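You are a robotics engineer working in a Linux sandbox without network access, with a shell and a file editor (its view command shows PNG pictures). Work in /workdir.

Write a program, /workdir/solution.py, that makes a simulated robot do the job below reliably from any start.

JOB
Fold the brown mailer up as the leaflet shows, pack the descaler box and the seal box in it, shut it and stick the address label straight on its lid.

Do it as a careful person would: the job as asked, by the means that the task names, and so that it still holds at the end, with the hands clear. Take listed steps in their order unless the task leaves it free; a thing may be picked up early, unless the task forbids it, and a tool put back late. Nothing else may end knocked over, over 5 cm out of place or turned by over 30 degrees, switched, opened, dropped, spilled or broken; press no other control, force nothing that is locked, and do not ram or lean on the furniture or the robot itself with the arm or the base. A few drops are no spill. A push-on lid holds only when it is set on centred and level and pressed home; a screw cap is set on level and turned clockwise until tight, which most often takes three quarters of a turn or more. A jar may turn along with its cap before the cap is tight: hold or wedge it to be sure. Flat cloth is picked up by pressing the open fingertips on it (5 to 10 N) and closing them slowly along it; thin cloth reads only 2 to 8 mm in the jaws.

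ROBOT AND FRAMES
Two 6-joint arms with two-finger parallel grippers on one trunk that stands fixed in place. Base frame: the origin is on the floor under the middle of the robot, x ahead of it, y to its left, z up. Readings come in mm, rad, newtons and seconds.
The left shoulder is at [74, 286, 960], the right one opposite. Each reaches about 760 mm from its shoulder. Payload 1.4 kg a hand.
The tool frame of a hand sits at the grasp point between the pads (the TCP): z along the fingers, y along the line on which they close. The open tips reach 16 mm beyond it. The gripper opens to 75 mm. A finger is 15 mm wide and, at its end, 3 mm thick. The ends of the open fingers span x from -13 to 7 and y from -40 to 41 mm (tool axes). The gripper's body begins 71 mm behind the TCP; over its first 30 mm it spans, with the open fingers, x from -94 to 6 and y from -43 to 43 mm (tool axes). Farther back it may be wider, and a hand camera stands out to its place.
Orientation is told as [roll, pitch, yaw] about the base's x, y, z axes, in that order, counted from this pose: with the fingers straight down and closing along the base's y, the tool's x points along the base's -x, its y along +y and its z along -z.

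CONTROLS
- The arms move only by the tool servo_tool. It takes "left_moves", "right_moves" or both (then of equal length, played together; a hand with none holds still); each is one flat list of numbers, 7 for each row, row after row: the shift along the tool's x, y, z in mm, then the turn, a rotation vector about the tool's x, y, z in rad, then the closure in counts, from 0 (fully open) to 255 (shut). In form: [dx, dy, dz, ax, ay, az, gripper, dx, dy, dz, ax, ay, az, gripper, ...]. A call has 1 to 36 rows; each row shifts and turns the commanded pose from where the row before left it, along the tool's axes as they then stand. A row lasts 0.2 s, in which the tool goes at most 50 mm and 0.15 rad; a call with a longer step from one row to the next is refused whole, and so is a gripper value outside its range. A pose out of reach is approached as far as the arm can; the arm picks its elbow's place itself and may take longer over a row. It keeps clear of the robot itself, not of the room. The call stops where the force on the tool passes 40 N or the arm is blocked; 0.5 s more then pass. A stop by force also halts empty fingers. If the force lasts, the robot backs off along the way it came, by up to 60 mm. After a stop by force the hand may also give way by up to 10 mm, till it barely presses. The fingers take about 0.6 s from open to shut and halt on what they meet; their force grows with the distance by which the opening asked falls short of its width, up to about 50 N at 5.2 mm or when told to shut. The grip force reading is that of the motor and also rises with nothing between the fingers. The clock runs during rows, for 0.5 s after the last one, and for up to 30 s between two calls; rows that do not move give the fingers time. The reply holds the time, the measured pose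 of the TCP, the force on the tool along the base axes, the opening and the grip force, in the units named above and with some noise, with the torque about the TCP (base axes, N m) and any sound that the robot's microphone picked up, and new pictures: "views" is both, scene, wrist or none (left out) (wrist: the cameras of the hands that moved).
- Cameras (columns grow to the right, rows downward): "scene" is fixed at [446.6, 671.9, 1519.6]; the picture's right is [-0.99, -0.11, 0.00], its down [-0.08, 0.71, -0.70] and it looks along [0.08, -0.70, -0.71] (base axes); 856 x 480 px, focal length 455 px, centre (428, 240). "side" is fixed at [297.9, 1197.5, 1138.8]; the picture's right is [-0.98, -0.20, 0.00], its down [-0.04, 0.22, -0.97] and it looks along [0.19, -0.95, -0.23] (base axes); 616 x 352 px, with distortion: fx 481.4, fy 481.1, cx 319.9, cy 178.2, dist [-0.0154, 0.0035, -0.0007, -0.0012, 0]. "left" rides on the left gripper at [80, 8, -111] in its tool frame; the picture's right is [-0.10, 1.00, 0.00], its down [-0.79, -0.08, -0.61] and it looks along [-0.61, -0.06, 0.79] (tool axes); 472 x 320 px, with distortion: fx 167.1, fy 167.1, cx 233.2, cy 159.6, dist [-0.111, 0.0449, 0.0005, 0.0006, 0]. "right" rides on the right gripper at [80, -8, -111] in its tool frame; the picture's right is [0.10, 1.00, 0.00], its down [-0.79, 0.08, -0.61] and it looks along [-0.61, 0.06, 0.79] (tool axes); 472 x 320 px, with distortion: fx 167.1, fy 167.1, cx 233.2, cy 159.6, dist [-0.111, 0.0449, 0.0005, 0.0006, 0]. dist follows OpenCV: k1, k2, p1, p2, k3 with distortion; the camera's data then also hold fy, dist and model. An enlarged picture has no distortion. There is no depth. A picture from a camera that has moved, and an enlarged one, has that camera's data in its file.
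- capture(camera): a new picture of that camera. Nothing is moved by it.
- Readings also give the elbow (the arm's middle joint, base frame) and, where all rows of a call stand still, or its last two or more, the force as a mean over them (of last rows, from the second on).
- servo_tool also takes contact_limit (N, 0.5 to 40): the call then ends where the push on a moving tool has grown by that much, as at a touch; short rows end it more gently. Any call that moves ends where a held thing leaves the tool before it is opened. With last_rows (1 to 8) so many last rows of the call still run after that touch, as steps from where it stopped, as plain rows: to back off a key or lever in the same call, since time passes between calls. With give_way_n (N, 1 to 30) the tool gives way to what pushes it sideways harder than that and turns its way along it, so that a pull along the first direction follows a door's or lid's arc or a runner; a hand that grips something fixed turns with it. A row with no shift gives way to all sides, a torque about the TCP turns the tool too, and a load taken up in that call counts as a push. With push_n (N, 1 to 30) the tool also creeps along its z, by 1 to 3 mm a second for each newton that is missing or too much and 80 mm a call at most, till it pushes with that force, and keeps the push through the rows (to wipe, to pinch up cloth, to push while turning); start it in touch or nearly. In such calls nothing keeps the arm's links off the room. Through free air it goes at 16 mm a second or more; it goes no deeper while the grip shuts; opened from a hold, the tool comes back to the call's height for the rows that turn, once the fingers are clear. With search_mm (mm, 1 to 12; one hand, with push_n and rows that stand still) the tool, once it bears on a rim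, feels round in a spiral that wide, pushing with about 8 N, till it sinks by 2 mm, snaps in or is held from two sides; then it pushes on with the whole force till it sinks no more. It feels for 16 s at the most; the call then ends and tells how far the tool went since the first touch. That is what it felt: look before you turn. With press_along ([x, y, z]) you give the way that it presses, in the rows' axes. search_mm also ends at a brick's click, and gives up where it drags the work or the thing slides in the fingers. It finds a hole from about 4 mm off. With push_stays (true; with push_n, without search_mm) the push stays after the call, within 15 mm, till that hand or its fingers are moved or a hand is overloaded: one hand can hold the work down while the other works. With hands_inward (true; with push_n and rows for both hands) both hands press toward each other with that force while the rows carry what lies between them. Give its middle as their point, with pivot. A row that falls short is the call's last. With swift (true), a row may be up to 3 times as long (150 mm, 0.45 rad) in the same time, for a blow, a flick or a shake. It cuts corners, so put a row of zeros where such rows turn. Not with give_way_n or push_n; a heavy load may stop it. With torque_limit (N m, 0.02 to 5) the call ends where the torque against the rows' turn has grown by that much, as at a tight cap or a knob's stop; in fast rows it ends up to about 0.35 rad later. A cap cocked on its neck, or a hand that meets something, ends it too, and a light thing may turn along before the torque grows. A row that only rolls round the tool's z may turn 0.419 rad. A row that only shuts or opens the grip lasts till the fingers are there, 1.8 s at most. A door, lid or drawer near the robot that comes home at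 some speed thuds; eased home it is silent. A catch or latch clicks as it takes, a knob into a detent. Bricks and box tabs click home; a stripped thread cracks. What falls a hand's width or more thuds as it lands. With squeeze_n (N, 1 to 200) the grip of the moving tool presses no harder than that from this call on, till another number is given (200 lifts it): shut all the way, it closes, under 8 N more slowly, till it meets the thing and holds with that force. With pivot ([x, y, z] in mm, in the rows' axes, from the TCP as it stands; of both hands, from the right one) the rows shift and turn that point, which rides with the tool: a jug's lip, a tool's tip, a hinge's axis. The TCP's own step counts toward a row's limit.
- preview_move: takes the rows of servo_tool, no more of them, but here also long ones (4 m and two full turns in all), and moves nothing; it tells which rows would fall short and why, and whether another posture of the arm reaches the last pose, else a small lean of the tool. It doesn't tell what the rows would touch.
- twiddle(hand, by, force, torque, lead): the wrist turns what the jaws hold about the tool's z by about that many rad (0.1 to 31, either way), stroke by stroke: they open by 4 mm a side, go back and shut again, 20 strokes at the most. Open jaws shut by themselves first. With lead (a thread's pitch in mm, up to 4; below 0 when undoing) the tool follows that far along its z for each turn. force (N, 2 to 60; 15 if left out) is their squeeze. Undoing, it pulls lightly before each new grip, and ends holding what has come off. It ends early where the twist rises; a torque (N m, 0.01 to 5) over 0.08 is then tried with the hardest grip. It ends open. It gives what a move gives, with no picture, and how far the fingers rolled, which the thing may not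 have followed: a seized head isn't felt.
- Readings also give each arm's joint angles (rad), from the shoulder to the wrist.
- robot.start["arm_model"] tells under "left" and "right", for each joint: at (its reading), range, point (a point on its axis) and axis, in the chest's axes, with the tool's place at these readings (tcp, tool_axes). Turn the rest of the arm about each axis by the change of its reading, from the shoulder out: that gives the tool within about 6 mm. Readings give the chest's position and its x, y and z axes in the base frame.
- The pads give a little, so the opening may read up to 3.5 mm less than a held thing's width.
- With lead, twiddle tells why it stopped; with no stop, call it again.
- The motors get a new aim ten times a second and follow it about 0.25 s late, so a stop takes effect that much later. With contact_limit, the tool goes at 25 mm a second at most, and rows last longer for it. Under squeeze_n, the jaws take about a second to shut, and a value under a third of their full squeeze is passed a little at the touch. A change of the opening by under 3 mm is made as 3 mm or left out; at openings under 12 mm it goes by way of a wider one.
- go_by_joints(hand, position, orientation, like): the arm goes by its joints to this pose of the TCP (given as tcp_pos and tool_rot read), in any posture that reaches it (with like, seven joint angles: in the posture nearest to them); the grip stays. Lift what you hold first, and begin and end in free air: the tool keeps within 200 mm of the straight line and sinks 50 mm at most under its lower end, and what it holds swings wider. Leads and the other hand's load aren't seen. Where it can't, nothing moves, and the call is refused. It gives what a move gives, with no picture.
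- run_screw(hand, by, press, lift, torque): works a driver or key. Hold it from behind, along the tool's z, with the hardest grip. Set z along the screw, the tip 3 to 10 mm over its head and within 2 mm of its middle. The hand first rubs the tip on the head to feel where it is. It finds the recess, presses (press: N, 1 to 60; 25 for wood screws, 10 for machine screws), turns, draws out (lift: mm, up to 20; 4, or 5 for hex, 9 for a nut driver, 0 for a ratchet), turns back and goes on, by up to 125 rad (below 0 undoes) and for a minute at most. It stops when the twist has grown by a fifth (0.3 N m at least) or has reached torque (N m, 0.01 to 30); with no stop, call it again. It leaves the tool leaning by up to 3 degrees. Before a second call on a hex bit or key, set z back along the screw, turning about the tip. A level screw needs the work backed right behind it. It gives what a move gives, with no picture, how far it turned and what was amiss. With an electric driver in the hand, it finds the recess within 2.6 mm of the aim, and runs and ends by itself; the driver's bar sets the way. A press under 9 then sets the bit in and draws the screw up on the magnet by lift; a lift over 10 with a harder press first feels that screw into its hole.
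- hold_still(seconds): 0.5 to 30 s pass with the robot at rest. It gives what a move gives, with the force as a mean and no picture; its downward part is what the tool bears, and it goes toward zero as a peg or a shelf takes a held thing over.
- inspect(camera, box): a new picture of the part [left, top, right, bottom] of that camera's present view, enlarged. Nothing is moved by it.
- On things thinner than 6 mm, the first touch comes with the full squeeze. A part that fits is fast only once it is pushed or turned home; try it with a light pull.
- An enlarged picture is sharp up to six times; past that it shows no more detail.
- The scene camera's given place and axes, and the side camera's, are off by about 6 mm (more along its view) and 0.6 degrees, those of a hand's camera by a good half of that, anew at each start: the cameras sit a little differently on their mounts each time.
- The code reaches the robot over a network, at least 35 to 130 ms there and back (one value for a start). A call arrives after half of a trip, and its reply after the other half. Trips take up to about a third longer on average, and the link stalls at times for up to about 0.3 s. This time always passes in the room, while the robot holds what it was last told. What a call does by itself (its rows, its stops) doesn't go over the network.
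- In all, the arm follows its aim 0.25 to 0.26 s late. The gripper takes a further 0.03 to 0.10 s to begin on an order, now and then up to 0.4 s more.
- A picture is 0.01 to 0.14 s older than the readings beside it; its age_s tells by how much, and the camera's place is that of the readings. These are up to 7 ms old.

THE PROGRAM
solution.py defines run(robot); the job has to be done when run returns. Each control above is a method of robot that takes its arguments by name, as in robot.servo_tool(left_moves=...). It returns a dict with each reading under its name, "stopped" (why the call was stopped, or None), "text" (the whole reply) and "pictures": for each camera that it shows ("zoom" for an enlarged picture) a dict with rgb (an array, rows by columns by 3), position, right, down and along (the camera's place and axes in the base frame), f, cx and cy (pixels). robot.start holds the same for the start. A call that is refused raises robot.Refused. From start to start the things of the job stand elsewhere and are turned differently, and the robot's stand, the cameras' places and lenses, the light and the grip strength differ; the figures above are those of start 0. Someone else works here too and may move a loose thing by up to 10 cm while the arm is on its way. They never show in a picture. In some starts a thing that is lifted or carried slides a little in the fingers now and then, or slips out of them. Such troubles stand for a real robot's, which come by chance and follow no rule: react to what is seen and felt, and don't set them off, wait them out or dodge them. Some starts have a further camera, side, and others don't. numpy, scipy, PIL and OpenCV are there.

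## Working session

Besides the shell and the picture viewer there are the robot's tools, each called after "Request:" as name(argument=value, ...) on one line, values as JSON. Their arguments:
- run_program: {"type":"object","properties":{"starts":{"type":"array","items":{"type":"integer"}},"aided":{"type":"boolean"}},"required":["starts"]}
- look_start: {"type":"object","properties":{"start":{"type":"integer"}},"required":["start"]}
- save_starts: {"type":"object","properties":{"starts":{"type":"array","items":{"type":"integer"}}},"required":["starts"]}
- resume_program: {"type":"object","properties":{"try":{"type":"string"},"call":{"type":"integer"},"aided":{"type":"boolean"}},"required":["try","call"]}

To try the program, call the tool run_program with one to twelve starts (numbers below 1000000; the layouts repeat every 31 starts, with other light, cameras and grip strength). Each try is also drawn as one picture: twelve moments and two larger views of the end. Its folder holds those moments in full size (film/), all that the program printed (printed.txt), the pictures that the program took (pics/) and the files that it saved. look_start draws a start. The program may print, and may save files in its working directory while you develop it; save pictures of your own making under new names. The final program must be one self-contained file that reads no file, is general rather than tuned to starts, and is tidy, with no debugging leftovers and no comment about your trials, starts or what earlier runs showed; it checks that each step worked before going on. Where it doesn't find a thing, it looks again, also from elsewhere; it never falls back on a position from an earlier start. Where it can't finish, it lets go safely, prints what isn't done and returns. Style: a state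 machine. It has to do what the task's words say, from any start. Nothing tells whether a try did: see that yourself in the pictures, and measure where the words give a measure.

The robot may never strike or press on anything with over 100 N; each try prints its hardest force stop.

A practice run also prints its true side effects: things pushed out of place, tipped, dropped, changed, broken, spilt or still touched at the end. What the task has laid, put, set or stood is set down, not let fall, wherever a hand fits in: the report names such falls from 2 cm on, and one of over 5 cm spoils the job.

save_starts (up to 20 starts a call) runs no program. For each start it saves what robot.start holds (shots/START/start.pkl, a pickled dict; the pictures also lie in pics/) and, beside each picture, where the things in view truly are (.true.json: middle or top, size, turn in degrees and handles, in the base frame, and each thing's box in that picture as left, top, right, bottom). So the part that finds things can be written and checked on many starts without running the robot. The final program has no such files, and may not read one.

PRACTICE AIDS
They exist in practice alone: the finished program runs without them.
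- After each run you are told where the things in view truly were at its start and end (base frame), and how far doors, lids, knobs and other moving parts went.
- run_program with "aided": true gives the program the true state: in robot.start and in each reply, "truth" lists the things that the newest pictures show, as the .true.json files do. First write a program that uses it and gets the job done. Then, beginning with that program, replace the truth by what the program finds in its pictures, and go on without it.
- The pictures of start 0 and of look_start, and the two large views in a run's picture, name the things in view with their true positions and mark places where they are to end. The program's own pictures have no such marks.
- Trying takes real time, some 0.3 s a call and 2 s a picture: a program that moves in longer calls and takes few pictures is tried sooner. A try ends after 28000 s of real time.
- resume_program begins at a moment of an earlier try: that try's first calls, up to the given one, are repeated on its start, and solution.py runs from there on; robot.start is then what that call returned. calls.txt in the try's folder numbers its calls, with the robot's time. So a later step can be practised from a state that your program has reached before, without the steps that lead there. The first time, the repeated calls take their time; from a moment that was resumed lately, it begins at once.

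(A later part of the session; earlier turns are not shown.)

```bash
cd /workdir && cat src/folding.py
```

```text
from skills import *

# ---------------------------------------------------------------- folding and shutting the mailer

TURNING_SPOT, WALL_SPOT = Frame(395, 280, 0), Frame(410, 235, 10)
ROLLING_SPOT, LEFT_SIDE_SPOT = Frame(388, 250, -78), Frame(410, 225, -84)
HOLD_DOWN, EAR_IS_IN, LID_IS_TUCKED = 15.0, 25.0, 72.0
PALM = vec(6, 0, -67)
EAR_KNOTS = (-36, 40, 100, 150)
EAR_STROKES = {  # how far back a right ear may stand and where it is touched; at each knot, the fingers' lean and where their flat side faces
    "back": (-46, (141, 96), ((-54, 20, 276), (-47, 25, 268), (-46, 42, 233), (-54, 55, 214))),
    "front": (-3, (136, -98), ((-46, 3, 249), (-46, 12, 249), (-46, 45, 249), (-62, 30, 249))),
}
LIFT_KNOTS = (20, 34, 46, 58, 66, 78)
LIFT_STROKE = (  # at each knot, the fingers' lean along u and v, their opening, and the share of the force that goes toward the crease
    (18, 56, 68, 0), (28, 49, 60, 0), (34, 42, 51, 0), (36, 36, 44, 0), (36, 49, 42, 0.2), (36, 58, 42, 0.3))
ROLL = (  # the inner and the outer fingertip, and the force, each outward and upward
    ((180, 88), (207, 72), (0, 0)), ((150, 105), (187, 77), (-1, 0)), ((105, 120), (150, 73), (-1.5, 0)),
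    ((63, 108), (116, 55), (-2, -1.5)), ((45, 85), (99, 40), (-2, -3)), ((42, 64), (99, 38), (-1, -2.5)),
    ((48, 40), (99, 30), (-1, -2)), ((54, 20), (99, 20), (-1, -2)), ((56, 8), (99, 9), (-1, -2)))
TUCK = (  # the lid's and the flap's angle, the fingers' lean and slack, and the force backward and downward
    (42, 78, 0, 20, 1.3, 1.6), (46, 92, 3, 10, 2.2, 2), (48, 106, 10, 5, 2.8, 2), (50, 118, 18, 3, 3, 1.8),
    (58, 118, 26, 2, 2.4, 2.2), (66, 120, 33, 2, 2, 2.6), (72, 124, 36, 2, 1.5, 3))
ROLL_ANEW = (((125, 98), (162, 36), (0, 0)), ((100, 102), (135, 42), (-1, 0)), ((65, 100), (108, 42), (-2, -1))) + ROLL[4:]


class Folding(Skills):
    def __init__(self, robot):
        super().__init__(robot)
        self.clicks_before, self.fixtures = {}, []

    def find_blank(self):
        """Looks for the flat mailer with the scene camera, and failing that with a hand's."""
        self.park("left", "right")
        for side, spot in ((None, None), ("left", (430, 200)), ("right", (430, 0)), ("left", (400, 350))):
            view = self.lookout(side, vec(*spot, TABLE), 400) if side else self.eyes.scene_view()
            place, score = find_blank(view.camera)
            self.park("left", "right")
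            if score > 0.45:
                self.mailer = Mailer(place)
                return
        raise Trouble("the flat mailer was not found")

    def slide_blank(self, target):
        self.pin("left", self.mailer.place(0, 0, CARD), tool_axes(-Z, -X), force=6)
        self.drag("left", target.origin)
        self.lift_off("left")

    def turn_blank(self, yaw, spot, way):
        """The right hand pins the middle of the floor and the left one pushes a spot of the blank's edge round it."""
        hands, place = self.hands, self.mailer.place
        outward = unit((place.origin - SHOULDER["right"]) * [1, 1, 0])
        self.pin("right", place(0, 0, CARD), tool_axes(1.1 * outward - Z, np.cross(outward, Z)), force=6)

        def on_edge(frame, off=0.0, force=0.0):
            point, push = frame(spot - off * way), frame.axes @ way
            away = (point - SHOULDER["left"]) * [1, 1, 0]
            axes = tool_axes(unit(away) * np.clip((np.linalg.norm(away) - 380) / 350, 0, 1) - Z, -away)
            goal = touching(point, axes, -Z, force=3)
            return goal.shifted(-push * (push @ axes @ (touching(point, axes, push).at - goal.at)), force=goal.force + force * push)

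        self.pin("left", on_edge(place, 10).point, on_edge(place, 10).axes, force=3)
        frames = [Frame(*place.origin[:2], angle) for angle in np.linspace(place.yaw, yaw, 2 + int(abs(yaw - place.yaw) / 8))]
        hands.move(speed=80, left=[on_edge(frame, force=3) for frame in frames])
        hands.settle("left", pressed=[Z], within=3)
        self.show("turned", "left", "right")
        self.lift_off("left")
        self.lift_off("right")
        self.mailer.place = frames[-1]

    def wall_pusher(self, panel, across, radius, lean):
        """The goals in which a fingertip pushes a wall over; its lean and its distance from the crease go by the angle."""
        def pushing(angle, force=0.0, off=0.0):
            spot = across, PANELS[panel][2][1] * (HALF_DEPTH + radius(angle))
            goal = self.pushing(panel, spot, self.mailer.place.axes @ lean(angle), angle, off=off)
            return goal.but(force=force * unit(goal.force)) if force else goal

        return pushing

    def crush(self, force, rest):
        """Presses a folded-over wall down till the left fingertip has sunk to a share of its height."""
        arm, heights = self.hands["left"], []
        for share in (0.55, 0.8, 0.95) + (1,) * 13:
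            self.hands.press(dwell=2, left=share * force)
            heights.append(arm.point(arm.goal.at)[2] - TABLE - CARD)
            self.show(f"press {share} {self.mailer.place.local(arm.point(arm.goal.at)).round()}", "left")
            if heights[-1] < rest * heights[0]:
                break

    def raise_back_wall(self):
        """Lifts the lid's edge, slips a finger under it up to the back wall, and presses that wall over toward the floor."""
        hands, place = self.hands, self.mailer.place
        self.swing("left", Goal(place(0, FLAP_EDGE + 30, 110), place.axes @ leaning(0, -5, -U), OPEN))
        self.pin("right", place(0, 2, CARD), place.axes @ leaning(33, 28, -U), force=9)
        self.bear_down("right", hands["right"].goal.but(force=place.axes @ vec(0, 1.5, -11)))
        if self.mailer.point("flap", 0, FLAP_EDGE)[2] < TABLE + 25:
            self.scoop("left", "back", (0, FLAP_EDGE), place.axes @ leaning(0, -5, -U), 44, 4.5, curl=0.04)
            self.mailer.angles.update(lid=12)
            self.look({"flap": 10, "lid": 15, "back": 5})
        if self.mailer.point("flap", 0, FLAP_EDGE)[2] < TABLE + 9:
            raise Trouble("the lid was not lifted off the table")
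        place = self.mailer.place

        def wedge(radius, degrees, askew, lean, force=(0, 0, 0)):
            along, up = polar(degrees)
            return Goal(place(0, HALF_DEPTH + radius * along, radius * up), place.axes @ about(Z, askew) @ leaning(0, -lean, -U), force=place.axes @ force)

        hands.move(left=[wedge(280, 30, 20, 20), wedge(265, 6, 25, 42), wedge(255, 2, 25, 45), wedge(205, 3, 22, 50),
                         wedge(185, 20, 18, 52), wedge(165, 48, 10, 55), wedge(148, 59, 8, 56)])
        hands.move(speed=100, left=[wedge(102, 48, 5, 58), wedge(82, 12, 0, 58)])
        hands.settle("left", within=2)
        hands.move(speed=60, left=[wedge(70, 3, 0, 58, (0, 0, -1)), wedge(50, 3, 0, 58, (0, -2, -1))])
        pushing = self.wall_pusher("back", 0, lambda angle: np.interp(angle, (100, 130), (52, 60)),
                                   lambda angle: leaning(0, -np.interp(angle, (110, 135, 150), (58, 46, 22)), -U))
        for angle, force in ((20, 4), (45, 4), (75, 4), (100, 5), (120, 7), (135, 9)):
            hands.track("left", [pushing(angle, force)])
            self.show(f"push {angle}", "left")
        hands.press(left=place.axes @ vec(0, -2.5, -9))
        self.lift_off("right", place.axes @ vec(-20, -130, 70))
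        self.park("right")
        self.show("unpinned", "left")
        hands.move(left=hands["left"].goal.but(axes=pushing(150).axes))
        self.crush(place.axes @ vec(0, -7.5, -30), 0.47)
        hands.move(speed=100, left=[pushing(150, 10), pushing(135, 3)] + [pushing(angle, off=2) for angle in (115, 90, 70)])
        self.lift_off("left", place.axes @ vec(0, 75, 0))
        self.mailer.angles.update({"back": 90, "lid": -10, "left back ear": -36, "right back ear": -36})
        self.mailer.place = place.moved(*-25 * place.axes[:2, 1], 0)
        self.look({"back": 20, "lid": 15, "flap": 10}, 20)

    def wedge_front_wall(self):
        """The left hand tips the mailer by its lid, so that a right finger gets under the front wall."""
        hands, place = self.hands, self.mailer.place
        axes, flap = place.axes, self.mailer.poses()["flap"][0]
        grip = self.mailer.gripping("flap", (0, 268), 0.5 * U, 50)
        self.swing("left", grip.shifted(75 * flap[:, 1]))
        hands.settle("left", within=2)
        hands.move(left=grip)
        self.close_on("left", grip, squeeze=25)
        shift = vec(0, 303 - place.origin[1], 0)
        self.mailer.place = place = place.moved(*shift[:2], 0)
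        down = grip.shifted(1.12 * shift, gap=0)
        hands.move(speed=80, left=[grip.shifted(10 * Z, gap=0), down.turned(place(-120, 0, 0), about(axes[:, 1], -10)).shifted(6 * Z)])
        hands.settle("left", within=3)
        self.show("lifted", "left")

        def wedge(v):
            return touching(place(-24, v, 1), axes @ leaning(8, 58, -U), -Z, OPEN)

        self.swing("right", wedge(-150).shifted(70 * Z))
        hands.move(right=[wedge(-162).shifted(45 * Z), wedge(-162).shifted(2 * Z)])
        hands.settle("right", within=2)
        hands.move(speed=60, right=wedge(-108).but(force=axes @ vec(0, 1, -1)))
        self.show("under", "right")
        hands.move(speed=60, left=down)
        hands["left"].holding = False
        hands.move(dwell=3, left=down.but(gap=50))
        hands.move(left=down.shifted(70 * flap[:, 1], gap=50))
        self.look({"front": 10, "back": 5, "lid": 5}, 15)

    def pin_floor(self):
        if not self.hands["left"].goal.force.any():
            place = self.mailer.place
            self.pin("left", place(28, 13, CARD), place.axes @ leaning(0, 4, -U), force=18, way=place.axes @ vec(0, -48, 170))
            self.show("pinned", "left", "right")

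    def lift_front_wall(self):
        """With the floor pinned, the right finger's pad lifts the front wall by its edge, and its tip then pushes it past upright.
        It does so in short strokes that each end eased, and their force goes by how readily the wall follows."""
        hands, arm, place = self.hands, self.hands["right"], self.mailer.place
        self.pin_floor()

        def lifting(angle, stage, force=0.0, off=0.0):
            along_u, along_v, gap, inward = (np.interp(stage, LIFT_KNOTS, values) for values in zip(*LIFT_STROKE))
            goal = self.pushing("front", (-24, -HALF_DEPTH - 51), place.axes @ leaning(along_u, along_v, -U), angle, gap, off, -Z)
            along, up = polar(angle)
            return goal.but(force=force * place.axes @ vec(0, up + inward * along, along - inward * up))

        angle, stage, force = 10, 0, 4.0
        for _ in range(24):
            stage = max(stage + 3, angle + 10)
            strokes = [lifting(angle + 10, stage, less) for less in np.arange(force, 0.5, -0.25)]
            goal = min(strokes, key=lambda goal: max(arm.strain(goal), MOST_LIFT))
            hands.move(speed=80, turn=25, right=[strokes[0]] * 3 + [goal])
            arm.correct([goal.force], gain=0.5)
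            _, v, height = place.local(arm.point(goal.at))
            reached = np.degrees(np.arctan2(height, -HALF_DEPTH - v))
            angle, force = reached, np.clip(force + (angle + 8 - reached) / 12, 3, 8)
            self.show(f"lift {angle:.0f} {stage:.0f} {force:.1f}", "right")
            if angle > 90:
                break
        arm.trim, rest = np.zeros(6), lifting(angle / 2, 100, off=3)
        hands.move(right=[lifting(0.75 * angle, 100, 2), rest, rest.shifted(-50 * rest.axes[:, 2])])
        self.mailer.angles["front"] = angle / 2
        self.look({"front": 10}, 6)

    def overfold_front_wall(self):
        """With the floor pinned, the shut right fingers push the front wall so far over that it springs back to nearly upright."""
        hands, start = self.hands, self.mailer.angles["front"]
        self.pin_floor()
        pushing = self.wall_pusher("front", -24, lambda angle: 53,
                                   lambda angle: leaning(np.interp(angle, (40, 120), (8, 32)), np.interp(angle, (70, 130), (58, 45)), -U))
        ready = pushing(start, off=7)
        behind = ready.shifted(-45 * ready.axes[:, 2])
        if self.parked("right"):
            self.swing("right", behind.shifted(40 * Z))
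        hands.move(dwell=2, right=behind)
        hands.settle("right", within=3, tries=2)
        hands.move(right=ready)
        hands.settle("right", within=2)
        self.show("again", "right")
        for angle, force in ((70, 2), (90, 4), (110, 5.5), (128, 6.5), (138, 8)):
            hands.track("right", [pushing(angle, force)])
            self.show(f"push {angle}", "right")
        hands["right"].trim = np.zeros(6)
        hands.move(speed=80, right=[pushing(128, 3)] + [pushing(angle, off=2) for angle in (110, 90, 72, 60)])
        self.lift_off("right", self.mailer.place.axes @ vec(-20, -40, 90))
        self.lift_off("left", 110 * Z)
        self.mailer.angles.update({"front": 73, "left front ear": -3, "right front ear": -3})
        self.look({"front": 20, "back": 6, "lid": 8}, 12)

    def close_on(self, side, goal, least=1.2, squeeze=40):
        self.hands.move(dwell=5, options={"squeeze_n": squeeze}, **{side: goal.but(gap=0)})
        if self.hands[side].gap < least:
            raise Trouble(f"the {side} hand closed on nothing")
        self.hands[side].holding = True

    def take_over(self, side, grip, way, least, spot):
        """A hand comes down along a wall and closes on it; the hand that held the mailer till then lets go."""
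        self.swing(side, grip.shifted(1.6 * way))
        self.hands.move(speed=100, **{side: grip.shifted(way)})
        self.hands.settle(side, within=1.5)
        self.hands.move(speed=80, **{side: grip})
        self.hands.settle(side, within=1.5)
        self.close_on(side, grip, least)
        self.release()
        self.note_hold(side, spot)

    def hold_front(self, across, skew):
        """The left hand takes the front wall, unless it holds the mailer already, and sets that wall upright."""
        if self.held and self.held[0] == "left":
            return
        mailer, spot = self.mailer, vec(across, -HALF_DEPTH, 0)
        grip = mailer.gripping("front", (across, -103), skew * U, 36)
        self.take_over("left", grip, -50 * mailer.poses()["front"][0][:, 1], 1.2, spot)
        turn = about(mailer.place.axes[:, 0], mailer.angles["front"] - 90)
        self.hands.move(speed=60, left=grip.turned(mailer.point("front", *spot[:2]), turn, gap=0))
        mailer.angles["front"] = 90
        self.note_hold("left", spot)

    def hold_side(self, side):
        """A hand takes the rolled wall on its side, unless it holds the mailer already."""
        if not (self.held and self.held[0] == side):
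            place, spot = self.mailer.place, SIGN[side] * 95 * U
            self.take_over(side, Goal(place(spot + vec(0, -10, 25)), place.axes @ leaning(0, 36, -V), 34), 55 * Z, 6, spot)

    def carry(self, target, press=HOLD_DOWN, helped=False, within=20.0):
        """The hand that holds the mailer sets it in a place, unless it lies there, and presses it on the table; the other may go along."""
< truncated lines 258-352 >
...side, [pulling(5, 57, 26)])
        hands.settle(side, within=2)
        self.show("round", side)
        self.close_on(side, pulling(5, 57))
        self.show("gripped", side)
        hands[side].trim = np.zeros(6)
        hands.move(speed=60, **{side: [pulling(20, 48, force=1.5), pulling(35, 38, force=2)]})
        self.show("pulled", side, holder)
        if target:
            self.carry(target, helped=True)
            self.show("carried", side, holder)
        for outer, rolled in ((55, 25), (75, 12), (88, 2), (96, -4)):
            self.follow()
            hands.move(speed=60, **{side: pulling(outer, rolled, force=1.5 + outer / 60)})
            turn = folded(outer, rolled).poses()[f"{side} outer"][0]
            hands[side].correct([turn[:, 0], turn[:, 1]], gain=0.6)
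            self.show(f"outer {outer}", side, holder)
            if np.linalg.norm(hands[side].miss()[:3]) > 45:
                break
        hands[side].trim = np.zeros(6)
        hands.move(speed=80, **{side: [pulling(75, 12, force=1), pulling(55, 25)]})
        hands[side].holding = False
        hands.move(dwell=2, **{side: pulling(55, 25, 40)})
        hands.move(**{side: pulling(55, 25, 40).shifted(50 * Z)})
        self.mailer = folded(45, 20)
        self.look({f"{side} outer": 20, f"{side} rim": 10, "back": 5})

    def stand_back_wall(self, side):
        """Turns the back wall quite upright by its folded ear, which would else hold the side's rim up."""
        hands, place = self.hands, self.mailer.place
        grip = Goal(place(SIGN[side] * 99, 35, 45), place.axes @ leaning(0, 43, -V), 36)
        self.swing(side, grip.shifted(60 * Z))
        hands.move(**{side: grip.shifted(30 * Z)})
        hands.settle(side, within=2)
        hands.move(speed=80, **{side: grip})
        hands.settle(side, within=2, tries=2)
        self.close_on(side, grip, -np.inf, 30)
        self.show("ear", side)
        drawn = grip.turned(place(0, HALF_DEPTH, 0), about(place.axes[:, 0], np.clip(96 - self.mailer.angles["back"], 7, 17)))
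        hands.move(speed=40, dwell=2, **{side: drawn.shifted(-3 * SIGN[side] * place.axes[:, 0], gap=0, force=place.axes @ vec(0, -1.5, -1.5))})
        self.show("stood", side)
        self.let_go(side, 30, 70 * Z)
        self.mailer.angles["back"] = 90

    def straddling(self, side, inner, outer, force=(0, 0)):
        """The goal with the fingers across a side wall; each tip, and the force, is given outward and upward."""
        s, place = SIGN[side], self.mailer.place
        span = np.subtract(outer, inner)
        along, lean = (np.interp(inner[1], (8, 60), values) for values in ((11, 4), (36, 33)))
        axes = place.axes @ about(V, s * np.degrees(np.arctan2(-span[1], span[0]))) @ leaning(0, lean, -V)
        gap = np.linalg.norm(span)
        at = TIP - Y * gap / 2 * np.sign(axes[:, 1] @ place.axes[:, 0] * s)
        return Goal(place(s * inner[0], along, inner[1]), axes, gap, at, place.axes @ vec(s * force[0], 0, force[1]))

    def roll_side(self, side):
        """One finger holds the outer wall up while the other rolls the inner wall over and down, and then draws it home."""
        hands, outward = self.hands, SIGN[side] * self.mailer.place.axes[:, 0]
        self.clicks_before.setdefault(side, hands.heard.count("click"))
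        if self.mailer.angles[f"{side} rim"] + self.mailer.angles[f"{side} inner"] < 60:
            if self.mailer.angles["back"] < 88 or side == "right":
                self.stand_back_wall(side)
            start, path = self.straddling(side, (205, 80), (232, 67)), ROLL
        else:
            start, path = self.straddling(side, (150, 96), (185, 34)), ROLL_ANEW
        self.swing(side, start.shifted(60 * Z))
        hands.move(**{side: start})
        hands.settle(side, within=2)
        for inner, outer, force in path:
            hands.track(side, [self.straddling(side, inner, outer, force)], pressed=[outward] if outer[0] < 100 else ())
            self.show(f"roll {inner}", side)
        self.mailer.angles.update({f"{side} outer": 60, f"{side} rim": 55, f"{side} inner": 65})
        hands.settle(side, pressed=[outward], within=1.5, tries=2)
        self.show("low", side)
        for inner in (65, 74, 82):
            hands.move(speed=40, dwell=1, options={"squeeze_n": 30}, **{side: self.straddling(side, (inner, 8), (99, 8 + (99 - inner) / 20), (-1, -1))})
            self.show(f"close {inner}", side)
        self.seat_tabs(side)
        self.mailer.angles.update({f"{side} {part}": 90 for part in ("outer", "rim", "inner", "front ear", "back ear")})
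        self.look({"lid": 5, f"{side} outer": 20})
        if self.mailer.angles[f"{side} outer"] < 75:
            raise Trouble(f"the {side} wall has sprung open")
        self.mailer.angles[f"{side} outer"] = 90

    def seat_tabs(self, side):
        """A pinch at the wall's foot brings the tabs over their slots; they sink when the fingers only guide it and the palm presses the rim."""
        hands, arm, s, place = self.hands, self.hands[side], SIGN[side], self.mailer.place
        pinch = self.straddling(side, (94, 8), (95, 8)).but(gap=0)
        hands.move(speed=60, dwell=4, options={"squeeze_n": 35}, **{side: pinch})
        self.mailer.place = place = place.moved(*(place.local(arm.point())[0] - s * 95.3) * place.axes[:2, 0], 0)
        self.note_hold(*self.held[:2])
        self.show(f"pinched {place.local(arm.point()).round()}", side, OTHER[side])
        arm.trim = np.zeros(6)
        hands.move(dwell=2, **{side: pinch.but(point=arm.point(pinch.at), gap=16)})
        palm = Goal(place(s * 95.3, -40, WALL + 5), place.axes @ leaning(0, 46, -V), 16, PALM)
        hands.move(speed=60, **{side: palm})
        for gap in (9.2, 9.0, 9.5, 8.6, 9.2, 8.0, 9.8):
            hands.move(dwell=6, **{side: palm.but(gap=gap)})
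            self.show(f"shut {gap} g{arm.gap}", side)
            for goal in (palm.but(force=-8 * Z, gap=gap), palm.but(force=-14 * Z, gap=gap), palm.but(force=-14 * Z)):
                if hands.heard.count("click") < self.clicks_before[side] + 2:
                    hands.move(speed=80, dwell=3, **{side: goal})
                    self.show(f"palm {goal.force[2]} g{arm.gap} {hands.heard.count('click')}", side)
            if hands.heard.count("click") >= self.clicks_before[side] + 2:
                self.lift_off(side, 6 * Z)
                return self.let_go(side, 30, 60 * Z)
            hands.move(speed=100, **{side: palm})
        raise Trouble(f"the {side} tabs did not click")

    def crease(self, side, holding, states, rest):
        """Takes a free panel between the fingers, bends it through the states, and lets it go where it rests."""
        hands, grip = self.hands, holding(self.mailer, 0.0).but(gap=40, force=(0, 0, 0))
        self.swing(side, grip.shifted(-75 * grip.axes[:, 2]))
        hands.move(**{side: grip.shifted(-40 * grip.axes[:, 2])})
        hands.settle(side, within=2)
        hands.move(speed=80, **{side: grip})
        hands.settle(side, within=2, tries=2)
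        self.close_on(side, grip)
        self.show("gripped", side)
        for share, state in enumerate(states, 1):
            hands.track(side, [holding(self.mailer.folded(state), share / len(states))])
            self.show(f"bend {list(state.values())}", side, OTHER[side])
        hands[side].trim = np.zeros(6)
        half = {name: (rest[name] + states[-1][name]) / 2 for name in rest}
        hands.move(speed=80, **{side: [holding(self.mailer.folded(state), share).but(force=(0, 0, 0)) for state, share in ((half, 0.8), (rest, 0.6))]})
        self.mailer.angles.update(rest)
        self.let_go(side, 34, -70 * hands[side].goal.axes[:, 2])

    def fold_wing(self, side):
        wing = f"{side} wing"
        self.look({"lid": 8, wing: 5})
        if self.mailer.angles[wing] < 38:
            self.crease_wing(side)
        self.pinch_wing(side)
        self.look({"lid": 8, wing: 20})

    def crease_wing(self, side):
        s, wing = SIGN[side], f"{side} wing"

        def holding(state, share):
            return state.gripping(wing, (s * 131, 207), -0.7 * V, flat_side=-V)

        self.follow()
        self.crease(side, holding, [{wing: angle} for angle in (30, 60, 88, 110)], {wing: 55})

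    def pinch_wing(self, side, most=168.0):
        """One finger sweeps a creased wing over while the other goes behind the lid; closing folds it nearly flat."""
        hands, s, wing, radius = self.hands, SIGN[side], f"{side} wing", 42
        start = self.mailer.angles[wing]

        def pinching(angle, off=0.0):
            lid = self.mailer.poses()["lid"][0]
            gap = radius * polar(max(angle, 90))[1] + np.interp(angle, (105, 145, most), (16, 3, 0))
            goal = self.pushing(wing, (s * (WING_HINGE + radius), 207), lid @ tool_axes(-s * U - 0.58 * V, s * U), angle, gap, off, lid[:, 2])
            return goal.but(force=np.interp(angle, (start, 110, 125, most), (0, 1.2, 1.2, 0.4)) * np.linalg.norm(goal.force) * -s * lid[:, 0])

        self.follow()
        ready = pinching(start, 14)
        self.swing(side, ready.shifted(-70 * ready.axes[:, 2]))
        hands.move(**{side: ready.shifted(-30 * ready.axes[:, 2])})
        hands.settle(side, within=2)
        hands.move(speed=80, **{side: [ready, pinching(start)]})
        for angle in (start + 14, start + 28, 98, 112, 126, 140, 154):
            self.follow()
            hands.track(side, [pinching(angle)])
            self.show(f"sweep {angle:.0f}", side, OTHER[side])
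        self.follow()
        hands.move(dwell=3, **{side: pinching(most)})
        self.show(f"pinched {hands[side].gap}", side, OTHER[side])
        hands[side].trim = np.zeros(6)
        clear = pinching(most).held_at(np.zeros(3)).shifted(26 * self.mailer.poses()["lid"][0][:, 2], gap=OPEN, force=(0, 0, 0))
        hands.move(speed=80, **{side: [pinching(145), pinching(125), clear]})
        hands.move(**{side: clear.shifted(-110 * clear.axes[:, 2])})
        self.mailer.angles[wing] = 0.54 * most

    def lean_lid(self):
        """The underside of the fingers bears on the lid's top edge and draws it forward, so that the wings enter."""
        hands, place = self.hands, self.mailer.place

        def bearing(angle, off=0.0):
            state, axes = self.mailer.folded({"lid": angle}), place.axes @ leaning(0, max(48, angle), -V)
            lid = state.poses()["lid"][0]
            return Goal(state.point("lid", 0, FLAP_HINGE + 1.5, 0) - off * axes[:, 0], axes, 40, vec(7, 0, -2),
                        0 * Z if off else 1.3 * lid[:, 2] - 2.5 * lid[:, 1])

        start = self.mailer.angles["lid"]
        self.swing("left", bearing(start, 50))
        hands.move(left=bearing(start, 12))
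        hands.settle("left", within=2)
        for angles in np.array_split(np.linspace(start, 56, 12), 4):
            hands.move(speed=60, left=[bearing(angle) for angle in angles])
            self.show(f"lean {angles[-1]:.0f}", "left")
        hands.move(speed=80, left=[bearing(45).but(force=(0, 0, 0)), bearing(30, 5), bearing(25, 50)])
        self.mailer.angles["lid"] = 30
        self.park("left")
        self.look({"lid": 15, "flap": 15})

    def tuck_lid(self):
        """With the right hand behind the box, one left finger folds the flap in while the other leads the lid down."""
        hands, place = self.hands, self.mailer.place
        stops = [touching(place(70, HALF_DEPTH + 13 + lean / 5, 0), place.axes @ leaning(steep, lean, -V), -Z)
                 for lean in (0, 4, 8, 12, 16) for steep in (-42, -35, -49)]
        stop = max(stops, key=lambda stop: min(8, self.room("right", [stop, stop.shifted(70 * unit(Z - stop.axes[:, 2]))], self.fixtures)))
        self.pin("right", stop.point, stop.axes, force=9, way=70 * unit(Z - stop.axes[:, 2]))
        self.show("backstop", "right")

        def straddling(lid, flap, lean, slack=0.0, back=0.0, down=0.0, off=0.0):
            state, axes = self.mailer.folded({"lid": lid, "flap": flap}), place.axes @ about(U, lean) @ leaning(18, 0, -U)
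            backward = np.sign(axes[:, 1] @ place.axes[:, 1])
            spot, inward = state.point("flap", 34, FLAP_HINGE + 45, -off), state.poses()["lid"][0][:, 2]
            gap = min(OPEN, slack + backward * (state.point("lid", 0, FLAP_HINGE, 0) - spot) @ inward / (axes[:, 1] @ inward))
            return Goal(spot, axes, gap, TIP + vec(7, -backward * gap / 2, 0), place.axes @ vec(0, back, -down))

        def pressing(lid, lean, gap, force):
            state, axes = self.mailer.folded({"lid": lid}), place.axes @ about(U, lean) @ leaning(18, 0, -U)
            return Goal(state.point("lid", 34, FLAP_HINGE - 52, 0), axes, gap, TIP + vec(7, gap / 2 * np.sign(axes[:, 1] @ place.axes[:, 1]), 0), -force * Z)

        lid, flap = self.mailer.angles["lid"], self.mailer.angles["flap"]
        ready = straddling(lid, flap, 8, OPEN, off=8)
        self.swing("left", ready.shifted(40 * Z))
        hands.move(left=ready)
        hands.settle("left", within=2)
        for angle, *rest in ((29, flap + 10, 4, OPEN, 0.3, 0.7), *TUCK):
            hands.track("left", [straddling(max(angle, lid + 2), *rest)], speed=40)
            self.show(f"tuck {angle:.0f} {rest[0]:.0f}", "left", "right")
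        for state in ((73, 22, 57, 4.5), (75, 6, 57, 4.5), (78, 3, OPEN, 4.5), (90, 3, OPEN, 5), (90, 3, OPEN, 10)):
            hands.move(speed=40, dwell=1, left=pressing(*state))
            self.show(f"pressed {state}", "left")
        self.lift_off("left", 110 * Z)
        self.lift_off("right")
        self.look_at_lid()

    def press_lid(self):
        """Presses the lid home near its front edge; tells how much higher than on a shut lid the fingertips come to rest."""
        place, arm = self.mailer.place, self.hands["left"]
        self.pin("left", place(0, -40, WALL + CARD / 2), place.axes @ leaning(0, 0, -V), force=10)
        proud = -arm.miss()[2]
        self.show(f"proud {proud:.1f}", "left")
        self.lift_off("left")
        return proud

    def look_at_lid(self):
        """Looks whether the lid has stayed down, and if it has not, how its flap stands."""
        self.mailer.angles.update(lid=90, flap=90)
        self.park("left", "right")
        self.look({"lid": 25}, 12)
        if self.mailer.angles["lid"] < LID_IS_TUCKED:
            self.mailer.angles["flap"] = 60
            self.look({"lid": 15, "flap": 25})

    def crease_flap(self, side):
        def holding(state, share):
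            goal = state.gripping("flap", (0, 288), -SIGN[side] * np.tan(np.radians(62 - 10 * share)) * U)
            return goal.but(force=-2 * state.poses()["lid"][0][:, 2])

        self.look({"lid": 8, "flap": 5})
        states = [{"lid": lid, "flap": flap} for lid, flap in ((-18, 35), (-32, 70), (-40, 96), (-44, 116))]
        self.crease(side, holding, states, {"lid": -15, "flap": 55})
        self.look({"lid": 10, "flap": 20})
```

```bash
cd /workdir && cat lg.py && python3 lg.py 115_start64 180 330 '.' | cut -c1-230
```

```text
"""python3 lg.py RUN FROM TO [keep-regex] : part of a try's log, short"""
import sys,re,glob
f=sorted(glob.glob('/workdir/runs/%s*/log.txt'%sys.argv[1]),key=len)[0];a,b=int(sys.argv[2]),int(sys.argv[3]);keep=re.compile(sys.argv[4] if len(sys.argv)>4 else '.')
n=0
for l in open(f):
    m=re.match(r'#(\d+)',l);n=int(m[1]) if m else n
    if a<=n<=b and not l.startswith('checkpoint') and "extra {'stops so far': " not in l:
        print(' '.join(w for w in l.split() if not re.match(r'^[A-Za-z]+[=?]-?\d+$',w) or (keep.match(w) and '?' not in w))[:210])
#181 seen q0.80 [400.7 218.2] 8.4 back=109 lid=-14 flap=7 | 398,213,741 y8 B=100 lbe=-45 rbe=-45 TF=-1
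#181 MARK raising_back t314 | 398,213,741 y8 B=100 lbe=-45 rbe=-45 TF=-1
#181 MARK raising_front t314 | 398,213,741 y8 B=100 lbe=-45 rbe=-45 TF=-1
#187 lifted |l e-2,-0,-1 F1,0,0 o5 g2.4 | 396,303,766 y8 t10 B=97 lbe=-45 LO=4 LID=2 rbe=-45 TF=1
#193 under |r e7,-5,1 F0,3,-3 o13 | 396,304,766 y8 t10 B=97 LO=4 LID=2 TF=1
#199 seen q0.73 [402.6 312. ] 7.8 front=7 back=105 lid=-11 | 400,306,743 y8 t2 B=99 lfe=1 LID=2 TF=1
#201 extra {'the left forearm leant on something, up to 10 N': ''}
#202 extra {'the left forearm leant on something, up to 11 N': ''}
#203 extra {'the left forearm leant on something, up to 10 N': ''}
#204 extra {'the left forearm leant on something, up to 11 N': ''}
#205 extra {'the left forearm leant on something, up to 14 N': '', 'stopped in row 3 (left hand)': 'the force on the tool passed its limit at 40 N (the readings are from after the stop); the commanded pose is n
#208 extra {'the left forearm leant on something, up to 4 N': ''}
#209 extra {'the left forearm leant on something, up to 13 N': ''}
#209 pinned |l e20,-10,0 F-1,1,-17 o46 |r e5,-3,1 F-0,2,-2 o11 | 398,340,741 y4 B=81 lfe=1 LID=33 rbe=-35
#210 extra {'the left forearm leant on something, up to 12 N': ''}
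#210 lift 49 20 3.0 |r e7,14,22 F-0,-0,-0 o2 | 398,340,741 y4 B=81 lfe=1 LID=33 rbe=-35
#211 extra {'the left forearm leant on something, up to 7 N': ''}
#211 lift 80 59 3.0 |r e-2,16,16 F-0,-1,1 o7 | 398,340,741 y4 B=81 lfe=1 LID=33 rbe=-35 TF=2
#212 extra {'the left forearm leant on something, up to 7 N': ''}
#212 lift 101 90 3.0 |r e-10,12,-1 F-1,-1,1 o5 | 398,340,741 y4 B=81 lfe=1 LID=33 rbe=-35
#213 extra {'the left forearm leant on something, up to 7 N': ''}
#216 seen q0.36 [401.8 325.4] 4.7 front=245 | 398,340,741 y4 B=81 lfe=1 LID=33 rbe=-35
#217 extra {'the left forearm leant on something, up to 7 N': ''}
#218 extra {'the left forearm leant on something, up to 6 N': ''}
#219 extra {'the left forearm leant on something, up to 6 N': ''}
#220 extra {'the left forearm leant on something, up to 7 N': ''}
#221 extra {'the left forearm leant on something, up to 6 N': ''}
#222 extra {'the left forearm leant on something, up to 6 N': '', 'stopped in row 2 (right hand)': 'the arm was blocked; the commanded pose is now the measured one'}
#223 extra {'the left forearm leant on something, up to 5 N': ''}
#225 extra {'the left forearm leant on something, up to 7 N': ''}
#226 extra {'the left forearm leant on something, up to 5 N': ''}
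#227 extra {'the left forearm leant on something, up to 6 N': '', 'stopped in row 3 (right hand)': 'the arm was blocked (hand on something outside); the commanded pose is now the measured one'}
#230 extra {'the left forearm leant on something, up to 6 N': ''}
#231 extra {'the left forearm leant on something, up to 6 N': ''}
#232 extra {'the left forearm leant on something, up to 5 N': '', 'stopped in row 3 (right hand)': 'the arm was blocked (hand on something outside); the commanded pose is now the measured one'}
#235 extra {'the left forearm leant on something, up to 6 N': ''}
#237 extra {'stopped in row 3 (right hand)': 'the arm was blocked (hand on something outside); the commanded pose is now the measured one'}
#241 again |r e7,30,52 F2,2,-5 o55 | 403,375,742 y-1 B=101 lfe=1 LID=5 rbe=-36
#242 push 70 |r e-4,11,11 F-0,-2,1 o3 | 403,374,742 y-1 B=101 lfe=1 LID=5 rbe=-36
#243 push 90 |r e-4,8,6 F0,-0,0 o6 | 403,374,742 y-1 B=101 lfe=1 LID=5 rbe=-36
#244 push 110 |r e-7,3,2 F0,1,-1 o6 | 403,374,742 y-1 B=101 lfe=1 LID=5 rbe=-36
#245 push 128 |r e-11,-10,-23 F0,1,-1 o4 | 403,374,742 y-1 B=101 lfe=1 LID=5 rbe=-36
#246 push 138 |r e-11,-14,-31 F1,1,-1 o4 | 403,374,742 y-1 B=101 lfe=1 LID=5 rbe=-36
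#252 seen q0.69 [404.7 380.3] -0.7 front=30 back=100 lid=6 | 403,374,741 y-1 B=101 lfe=1 LID=5 rbe=-36 TF=1
#252 MARK raising_front t416 | 403,374,741 y-1 B=101 lfe=1 LID=5 rbe=-36 TF=1
Trouble in raising front: the left hand closed on nothing
#256 TROUBLE the left hand closed on nothing ['96, in raising_front', '138, in wedge_front_wall']
#256 trouble |l e2,-6,-1 F0,0,-0 o2 |r e0,0,-3 F-0,-1,0 o3 | 402,374,741 y-1 B=93 lbe=-36 lfe=1 LID=2 rbe=-36
#266 seen q0.53 [404.8 380.5] -0.7 | 402,374,741 y-1 B=93 lbe=-36 LID=2
#271 seen q0.94 [404.9 379.9] -0.7 front=1 back=93 lid=1 | 402,374,741 y-1 B=93 lbe=-36 lfe=1 LID=2
#273 seen q0.94 [404.9 379.9] -0.7 front=1 back=93 lid=2 | 402,374,741 y-1 B=93 lbe=-36 lfe=1 LID=2
#274 MARK raising_front t469 | 402,374,741 y-1 B=93 lbe=-36 LID=2
#283 lifted |l e-2,-0,-0 F1,-0,-0 o7 g2.4 | 399,303,770 y-1 t10 B=97 lbe=-36 LO=3 LID=3 rbe=-36 TF=1
#287 under |r e8,-2,0 F-0,2,-2 o8 | 399,303,770 y-1 t10 B=97 lfe=1 LO=3 LID=3 TF=1
#293 seen q0.71 [410.6 308.1] -1.0 front=11 back=98 lid=-2 | 408,302,744 y-1 t3 B=98 lfe=1 LID=3 TF=1
#295 extra {'the left forearm leant on something, up to 9 N': ''}
#296 extra {'the left forearm leant on something, up to 10 N': ''}
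#297 extra {'the left forearm leant on something, up to 8 N': ''}
#298 extra {'the left forearm leant on something, up to 9 N': ''}
#299 extra {'the left forearm leant on something, up to 15 N': ''}
#299 pinned |l e15,-5,1 F-1,0,-18 o45 |r e6,-1,0 F-0,1,-2 o7 | 411,328,741 y-1 B=73 lfe=1 LID=39 rbe=-17
#300 extra {'the left forearm leant on something, up to 6 N': ''}
#300 lift 57 20 3.0 |r e9,18,28 F0,-0,-0 o2 | 411,328,741 y-1 B=73 lfe=1 LID=39 rbe=-17
#301 extra {'the left forearm leant on something, up to 5 N': ''}
#301 lift 81 67 3.0 |r e-4,12,13 F-1,-2,2 o10 | 411,328,741 y-1 B=73 lfe=1 LID=39 rbe=-17 TF=4
#302 extra {'the left forearm leant on something, up to 4 N': ''}
#302 lift 96 91 3.0 |r e-9,6,-1 F-0,0,-0 o3 | 411,328,741 y-1 B=73 lfe=1 LID=39 rbe=-17 TF=4
#303 extra {'the left forearm leant on something, up to 5 N': ''}
#306 seen q0.61 [414.4 333.9] -0.6 front=0 | 411,328,741 y-1 B=74 lfe=1 LID=39 rbe=-17
Trouble in raising front: the front wall was not lifted
#306 TROUBLE the front wall was not lifted []
#306 trouble |l e15,-5,1 F-1,0,-18 o46 |r e-3,0,-3 F-0,-1,1 o3 | 411,328,741 y-1 B=74 lfe=1 LID=39 rbe=-17
#308 extra {'the left forearm leant on something, up to 5 N': ''}
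#316 seen q0.83 [403.6 385. ] 10.3 | 401,379,741 y10 B=80 lbe=-30 LID=2
#321 seen q0.91 [403.9 384.8] 10.2 front=0 back=80 lid=2 | 401,379,741 y10 B=80 lbe=-30 lfe=1 LID=2
#323 seen q0.92 [403.8 384.8] 10.2 front=0 back=81 lid=1 | 401,379,741 y10 B=80 lbe=-30 lfe=1 LID=2
#324 MARK raising_front t562 | 401,379,741 y10 B=80 lbe=-30 LID=2
```

```bash
cd /workdir && cat src/job.py && sed -n 255,300p src/folding.py
```

```text
from packing import *

# ---------------------------------------------------------------- the state machine

MOST_VISITS, MOST_TROUBLES = 16, 4
MOST_ASKEW, MOST_PROUD = 6.0, 8.0


class Job(Packing):
    """Each state looks at how things stand, does its step if that is still to do, and names the state that follows.
    After trouble the hands let go, the mailer is looked over, and the same state is entered anew."""

    def work(self, state):
        troubled, visits, troubles = False, Counter(), Counter()
        while state and visits[state] < MOST_VISITS and troubles[state] < MOST_TROUBLES:
            visits[state] += 1
            try:
                if troubled:
                    self.recover()
                self.mark(state.__name__)
                state, troubled = state(), False
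            except (Trouble, ValueError, self.hands.robot.Refused) as trouble:
                print(f"Trouble in {state.__name__.replace('_', ' ')}: {trouble}")
                self.note_trouble()
                troubles[state] += 1
                troubled = True
        if state:
            print(f"Not done: {state.__name__.replace('_', ' ')}, and the steps after it")
        self.leave()

    def recover(self):
        self.clear_hands()
        if not self.at_work:
            self.find_blank()
        if self.calibrated:
            self.look(drift=30, least=0)
            self.lookout("left", self.mailer.place(0, 0, 30), 340)
            self.look(dict.fromkeys(self.at_work, 40), 20, least=0)
            self.look(dict.fromkeys(self.at_work, 12), least=0.25)
            self.park("left")

    def leave(self):
        for step in (self.clear_hands, self.put_back):
            try:
                step()
            except (Trouble, self.hands.robot.Refused) as trouble:
                print(f"Not done: taking the hands clear ({trouble})")

    def fetching(self):
        self.find_blank()
        if self.lies_at(TURNING_SPOT, 30):
            return self.calibrating
        self.slide_blank(TURNING_SPOT)
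        return self.fetching

    def calibrating(self):
        if not self.lies_at(TURNING_SPOT, 45):
            return self.fetching
        self.calibrate()
        return self.placing

    def placing(self):
        self.at_work, yaw = (), self.mailer.place.yaw
        if abs(yaw - WALL_SPOT.yaw) < 9:
            if self.lies_at(WALL_SPOT, 35):
                return self.raising_back
            self.park("right")
            self.slide_blank(WALL_SPOT)
        elif not self.lies_at(TURNING_SPOT, 60):
            self.park("right")
            self.slide_blank(TURNING_SPOT)
        elif yaw < -60:
            self.turn_blank(-48, vec(-205, 57, 0), -V)
        else:
            s = np.sign(WALL_SPOT.yaw - yaw)
            self.turn_blank(WALL_SPOT.yaw, vec(s * 83, 265, 0), -s * U)
        self.look(drift=20)
        return self.placing

    def raising_back(self):
        self.at_work, angles = ("back", "lid", "flap"), self.mailer.angles
        if angles["back"] > 80:
            return self.raising_front
        if not self.lies_at(WALL_SPOT, 45):
            self.slide_blank(WALL_SPOT)
            self.look(drift=20)
        self.raise_back_wall()
        return self.raising_back

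    def raising_front(self):
        self.at_work = "front", "back", "lid"
        if self.mailer.angles["front"] > 62:
            self.park("right")
            return self.folding_right_ears
        if self.mailer.angles["front"] < 33:
            self.wedge_front_wall()
            self.lift_front_wall()
        if self.mailer.angles["front"] < 33:
            raise Trouble("the front wall was not lifted")
        self.overfold_front_wall()
        return self.raising_front

    def folding_right_ears(self):
        self.at_work = "front", "back", "right back ear", "right front ear"
        self.hold_front(-62, 0.43)
        self.carry(Frame(385, 285, -86))
        self.fold_ears("right")
        return self.raising_right_side

    def raising_right_side(self):
        self.at_work = "right outer", "right rim", "right inner"
        if self.mailer.angles["right outer"] > 32:
            return self.rolling_right_side
        self.hold_front(-62, 0.43)
        self.carry(Frame(400, 335, -86))
        if not self.ears_are_in("right"):
            return self.folding_right_ears
        self.raise_side("right", ROLLING_SPOT)
        return self.raising_right_side if self.mailer.angles["right outer"] > 32 else self.folding_right_ears

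    def rolling_right_side(self):
        self.hold_front(-62, 0.43)
        self.carry(ROLLING_SPOT)
        self.roll_side("right")
        return self.folding_left_ears

    def folding_left_ears(self):
        self.at_work = "lid", "left back ear", "left front ear"
        self.hold_side("right")
        self.carry(LEFT_SIDE_SPOT)
        self.fold_ears("left")
        return self.raising_left_side

    def raising_left_side(self):
        self.at_work = "left outer", "left rim", "left inner"
        if self.mailer.angles["left outer"] > 32:
            return self.rolling_left_side
        self.hold_side("right")
        self.carry(LEFT_SIDE_SPOT)
        if not self.ears_are_in("left"):
            return self.folding_left_ears
        self.raise_side("left")
        return self.raising_left_side if self.mailer.angles["left outer"] > 32 else self.folding_left_ears

    def rolling_left_side(self):
        self.hold_side("right")
        self.carry(LEFT_SIDE_SPOT)
        self.roll_side("left")
        return self.placing_for_packing

    def placing_for_packing(self):
        self.at_work = ("lid",)
        self.hold_side("left")
        self.park("right")
        self.carry(Frame(430, 172, -55), 2)
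        self.clear_hands()
        self.look({"lid": 8})
        return self.surveying

    def surveying(self):
        self.find_label()
        self.find(SEALS)
        return self.packing

    def packing(self):
        left_out = [carton for carton in (DESCALER, SEALS) if carton.name not in self.packed]
        if not left_out:
            return self.placing_for_wings
        if not self.hands["right"].loaded and not any(self.fetch(carton) for carton in left_out):
            raise Trouble(f"the {left_out[0].name} lies out of reach")
        if self.hands["right"].loaded:
            self.put()
        return self.packing

    def placing_for_wings(self):
        self.park("right")
        self.look({"lid": 8})
        self.hold_side("left")
        self.carry(Frame(415, 225, -56), 2)
        return self.folding_left_wing

    def folding_left_wing(self):
        self.at_work = "lid", "left wing"
        if self.mailer.angles["left wing"] > 72:
            return self.folding_right_wing
        self.hold_side("right")
        self.carry(self.mailer.place, 10)
        self.fold_wing("left")
        return self.folding_left_wing

    def folding_right_wing(self):
        self.at_work = "lid", "right wing"
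        if self.mailer.angles["right wing"] > 72:
            return self.folding_flap
        self.hold_front(-48, 1.15)
        self.park("right")
        self.carry(Frame(402, 165, -88))
        self.fold_wing("right")
        return self.folding_right_wing

    def folding_flap(self):
        self.at_work = "lid", "flap"
        if self.mailer.angles["flap"] > 40:
            return self.placing_for_lid
        self.hold_front(-48, 1.15)
        self.carry(Frame(380, 156, -90), within=6)
        self.crease_flap("right")
        return self.folding_flap

    def placing_for_lid(self):
        self.park("right")
        self.hold_front(-48, 1.15)
        self.carry(Frame(380, 202, -84), 2)
        self.release()
        self.look({"lid": 10, "flap": 15})
        return self.shutting

    def shutting(self):
        if self.mailer.angles["lid"] > LID_IS_TUCKED:
            return self.pressing_lid
        if self.mailer.angles["lid"] < 20:
            self.lean_lid()
        else:
            self.tuck_lid()
        return self.shutting

    def pressing_lid(self):
        if self.press_lid() > MOST_PROUD:
            raise Trouble("the lid does not come down")
        self.look_at_lid()
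        return self.peeling_label if self.mailer.angles["lid"] > LID_IS_TUCKED else self.shutting

    def peeling_label(self):
        self.at_work = ("lid",)
        self.find_label()
        self.park("left", "right")
        self.peel()
        return self.sticking_label

    def sticking_label(self):
        side = self.label_plan[0]
        if self.label_is_on_feeder():
            self.hands[side].unload()
            return self.peeling_label
        if self.hands[side].loaded:
            self.stick()
        return self.pressing_label

    def pressing_label(self):
        place = self.label_on_lid()
        if place is None:
            return self.peeling_label
        self.dab(place)
        return self.checking

    def checking(self):
        place = self.label_on_lid()
        self.look_at_lid()
        if self.mailer.angles["lid"] < LID_IS_TUCKED:
            print("Not done: the lid has come open again")
        if place is None or abs(wrap(place.yaw - self.mailer.place.yaw, 180)) > MOST_ASKEW:
            print("Not done: the label does not lie straight on the lid")


def run(robot):
    job = Job(robot)
    job.work(job.fetching)

    def carry(self, target, press=HOLD_DOWN, helped=False, within=20.0):
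        """The hand that holds the mailer sets it in a place, unless it lies there, and presses it on the table; the other may go along."""
        hands, place, side = self.hands, self.mailer.place, self.held[0]
        goals = {side: hands[side].goal.but(force=(0, 0, 0))}
        if helped:
            goals[OTHER[side]] = hands[OTHER[side]].goal
        shift, turn = target.origin - place.origin, target.yaw - place.yaw
        if self.lies_at(target, within) and abs(turn) < within / 4:
            return hands.move(speed=60, **{side: goals[side].but(force=-press * Z)})
        places = [place.moved(*shift[:2] * t, turn * t).raised(5) for t in np.linspace(0, 1, 2 + int(abs(turn) / 15))]
        self.mailer.place = target
        hands.move(speed=100, turn=30, **{hand: [goal.carried(place, there) for there in places] for hand, goal in goals.items()})
        hands.settle(side, within=1.5)
        goals[side] = goals[side].but(force=-press * Z)
        hands.move(speed=40, **{hand: goal.carried(place, target) for hand, goal in goals.items()})
        self.show("set down", side)

    def fold_ears(self, side):
        self.look({"back": 5, "lid": 5, f"{side} back ear": 8, f"{side} front ear": 8})
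        self.fold_ear(side, "back")
        self.fold_ear(side, "front")

    def ears_are_in(self, side):
        """An ear that still stands out shows against the table; one that is in hardly shows at all."""
        ears = f"{side} back ear", f"{side} front ear"
        self.look({"back": 8, "lid": 4, **dict.fromkeys(ears, 45)})
        folded = [ear for ear in ears if self.mailer.angles[ear] > EAR_IS_IN]
        self.mailer.angles.update(dict.fromkeys(folded, 83))
        return len(folded) == 2

    def fold_ear(self, side, wall, most=150):
        """Sweeps an ear round with the closed fingertips, so far that it springs back to about square."""
        hands, s, ear = self.hands, SIGN[side], f"{side} {wall} ear"
        start, (u, v), leans = EAR_STROKES[wall]

        def pushing(angle, off=0.0):
            along_u, along_v, facing = (np.interp(angle, EAR_KNOTS, values) for values in zip(*leans))
            axes = self.mailer.place.axes @ leaning(s * along_u, along_v, vec(*polar(facing), 0) * [s, 1, 1])
            return self.pushing(ear, (s * u, v - (angle - 60) / 20 * (wall == "back")), axes, angle, off=off)

        self.follow()
        ready = pushing(start, 14)
        beside = ready.shifted(self.mailer.place.axes @ vec(s * 12, 10, 4) * (wall == "back"))
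        self.swing(side, ready.shifted(-70 * ready.axes[:, 2] + 15 * Z))
        hands.move(speed=100, **{side: beside.shifted(-35 * ready.axes[:, 2])})
```

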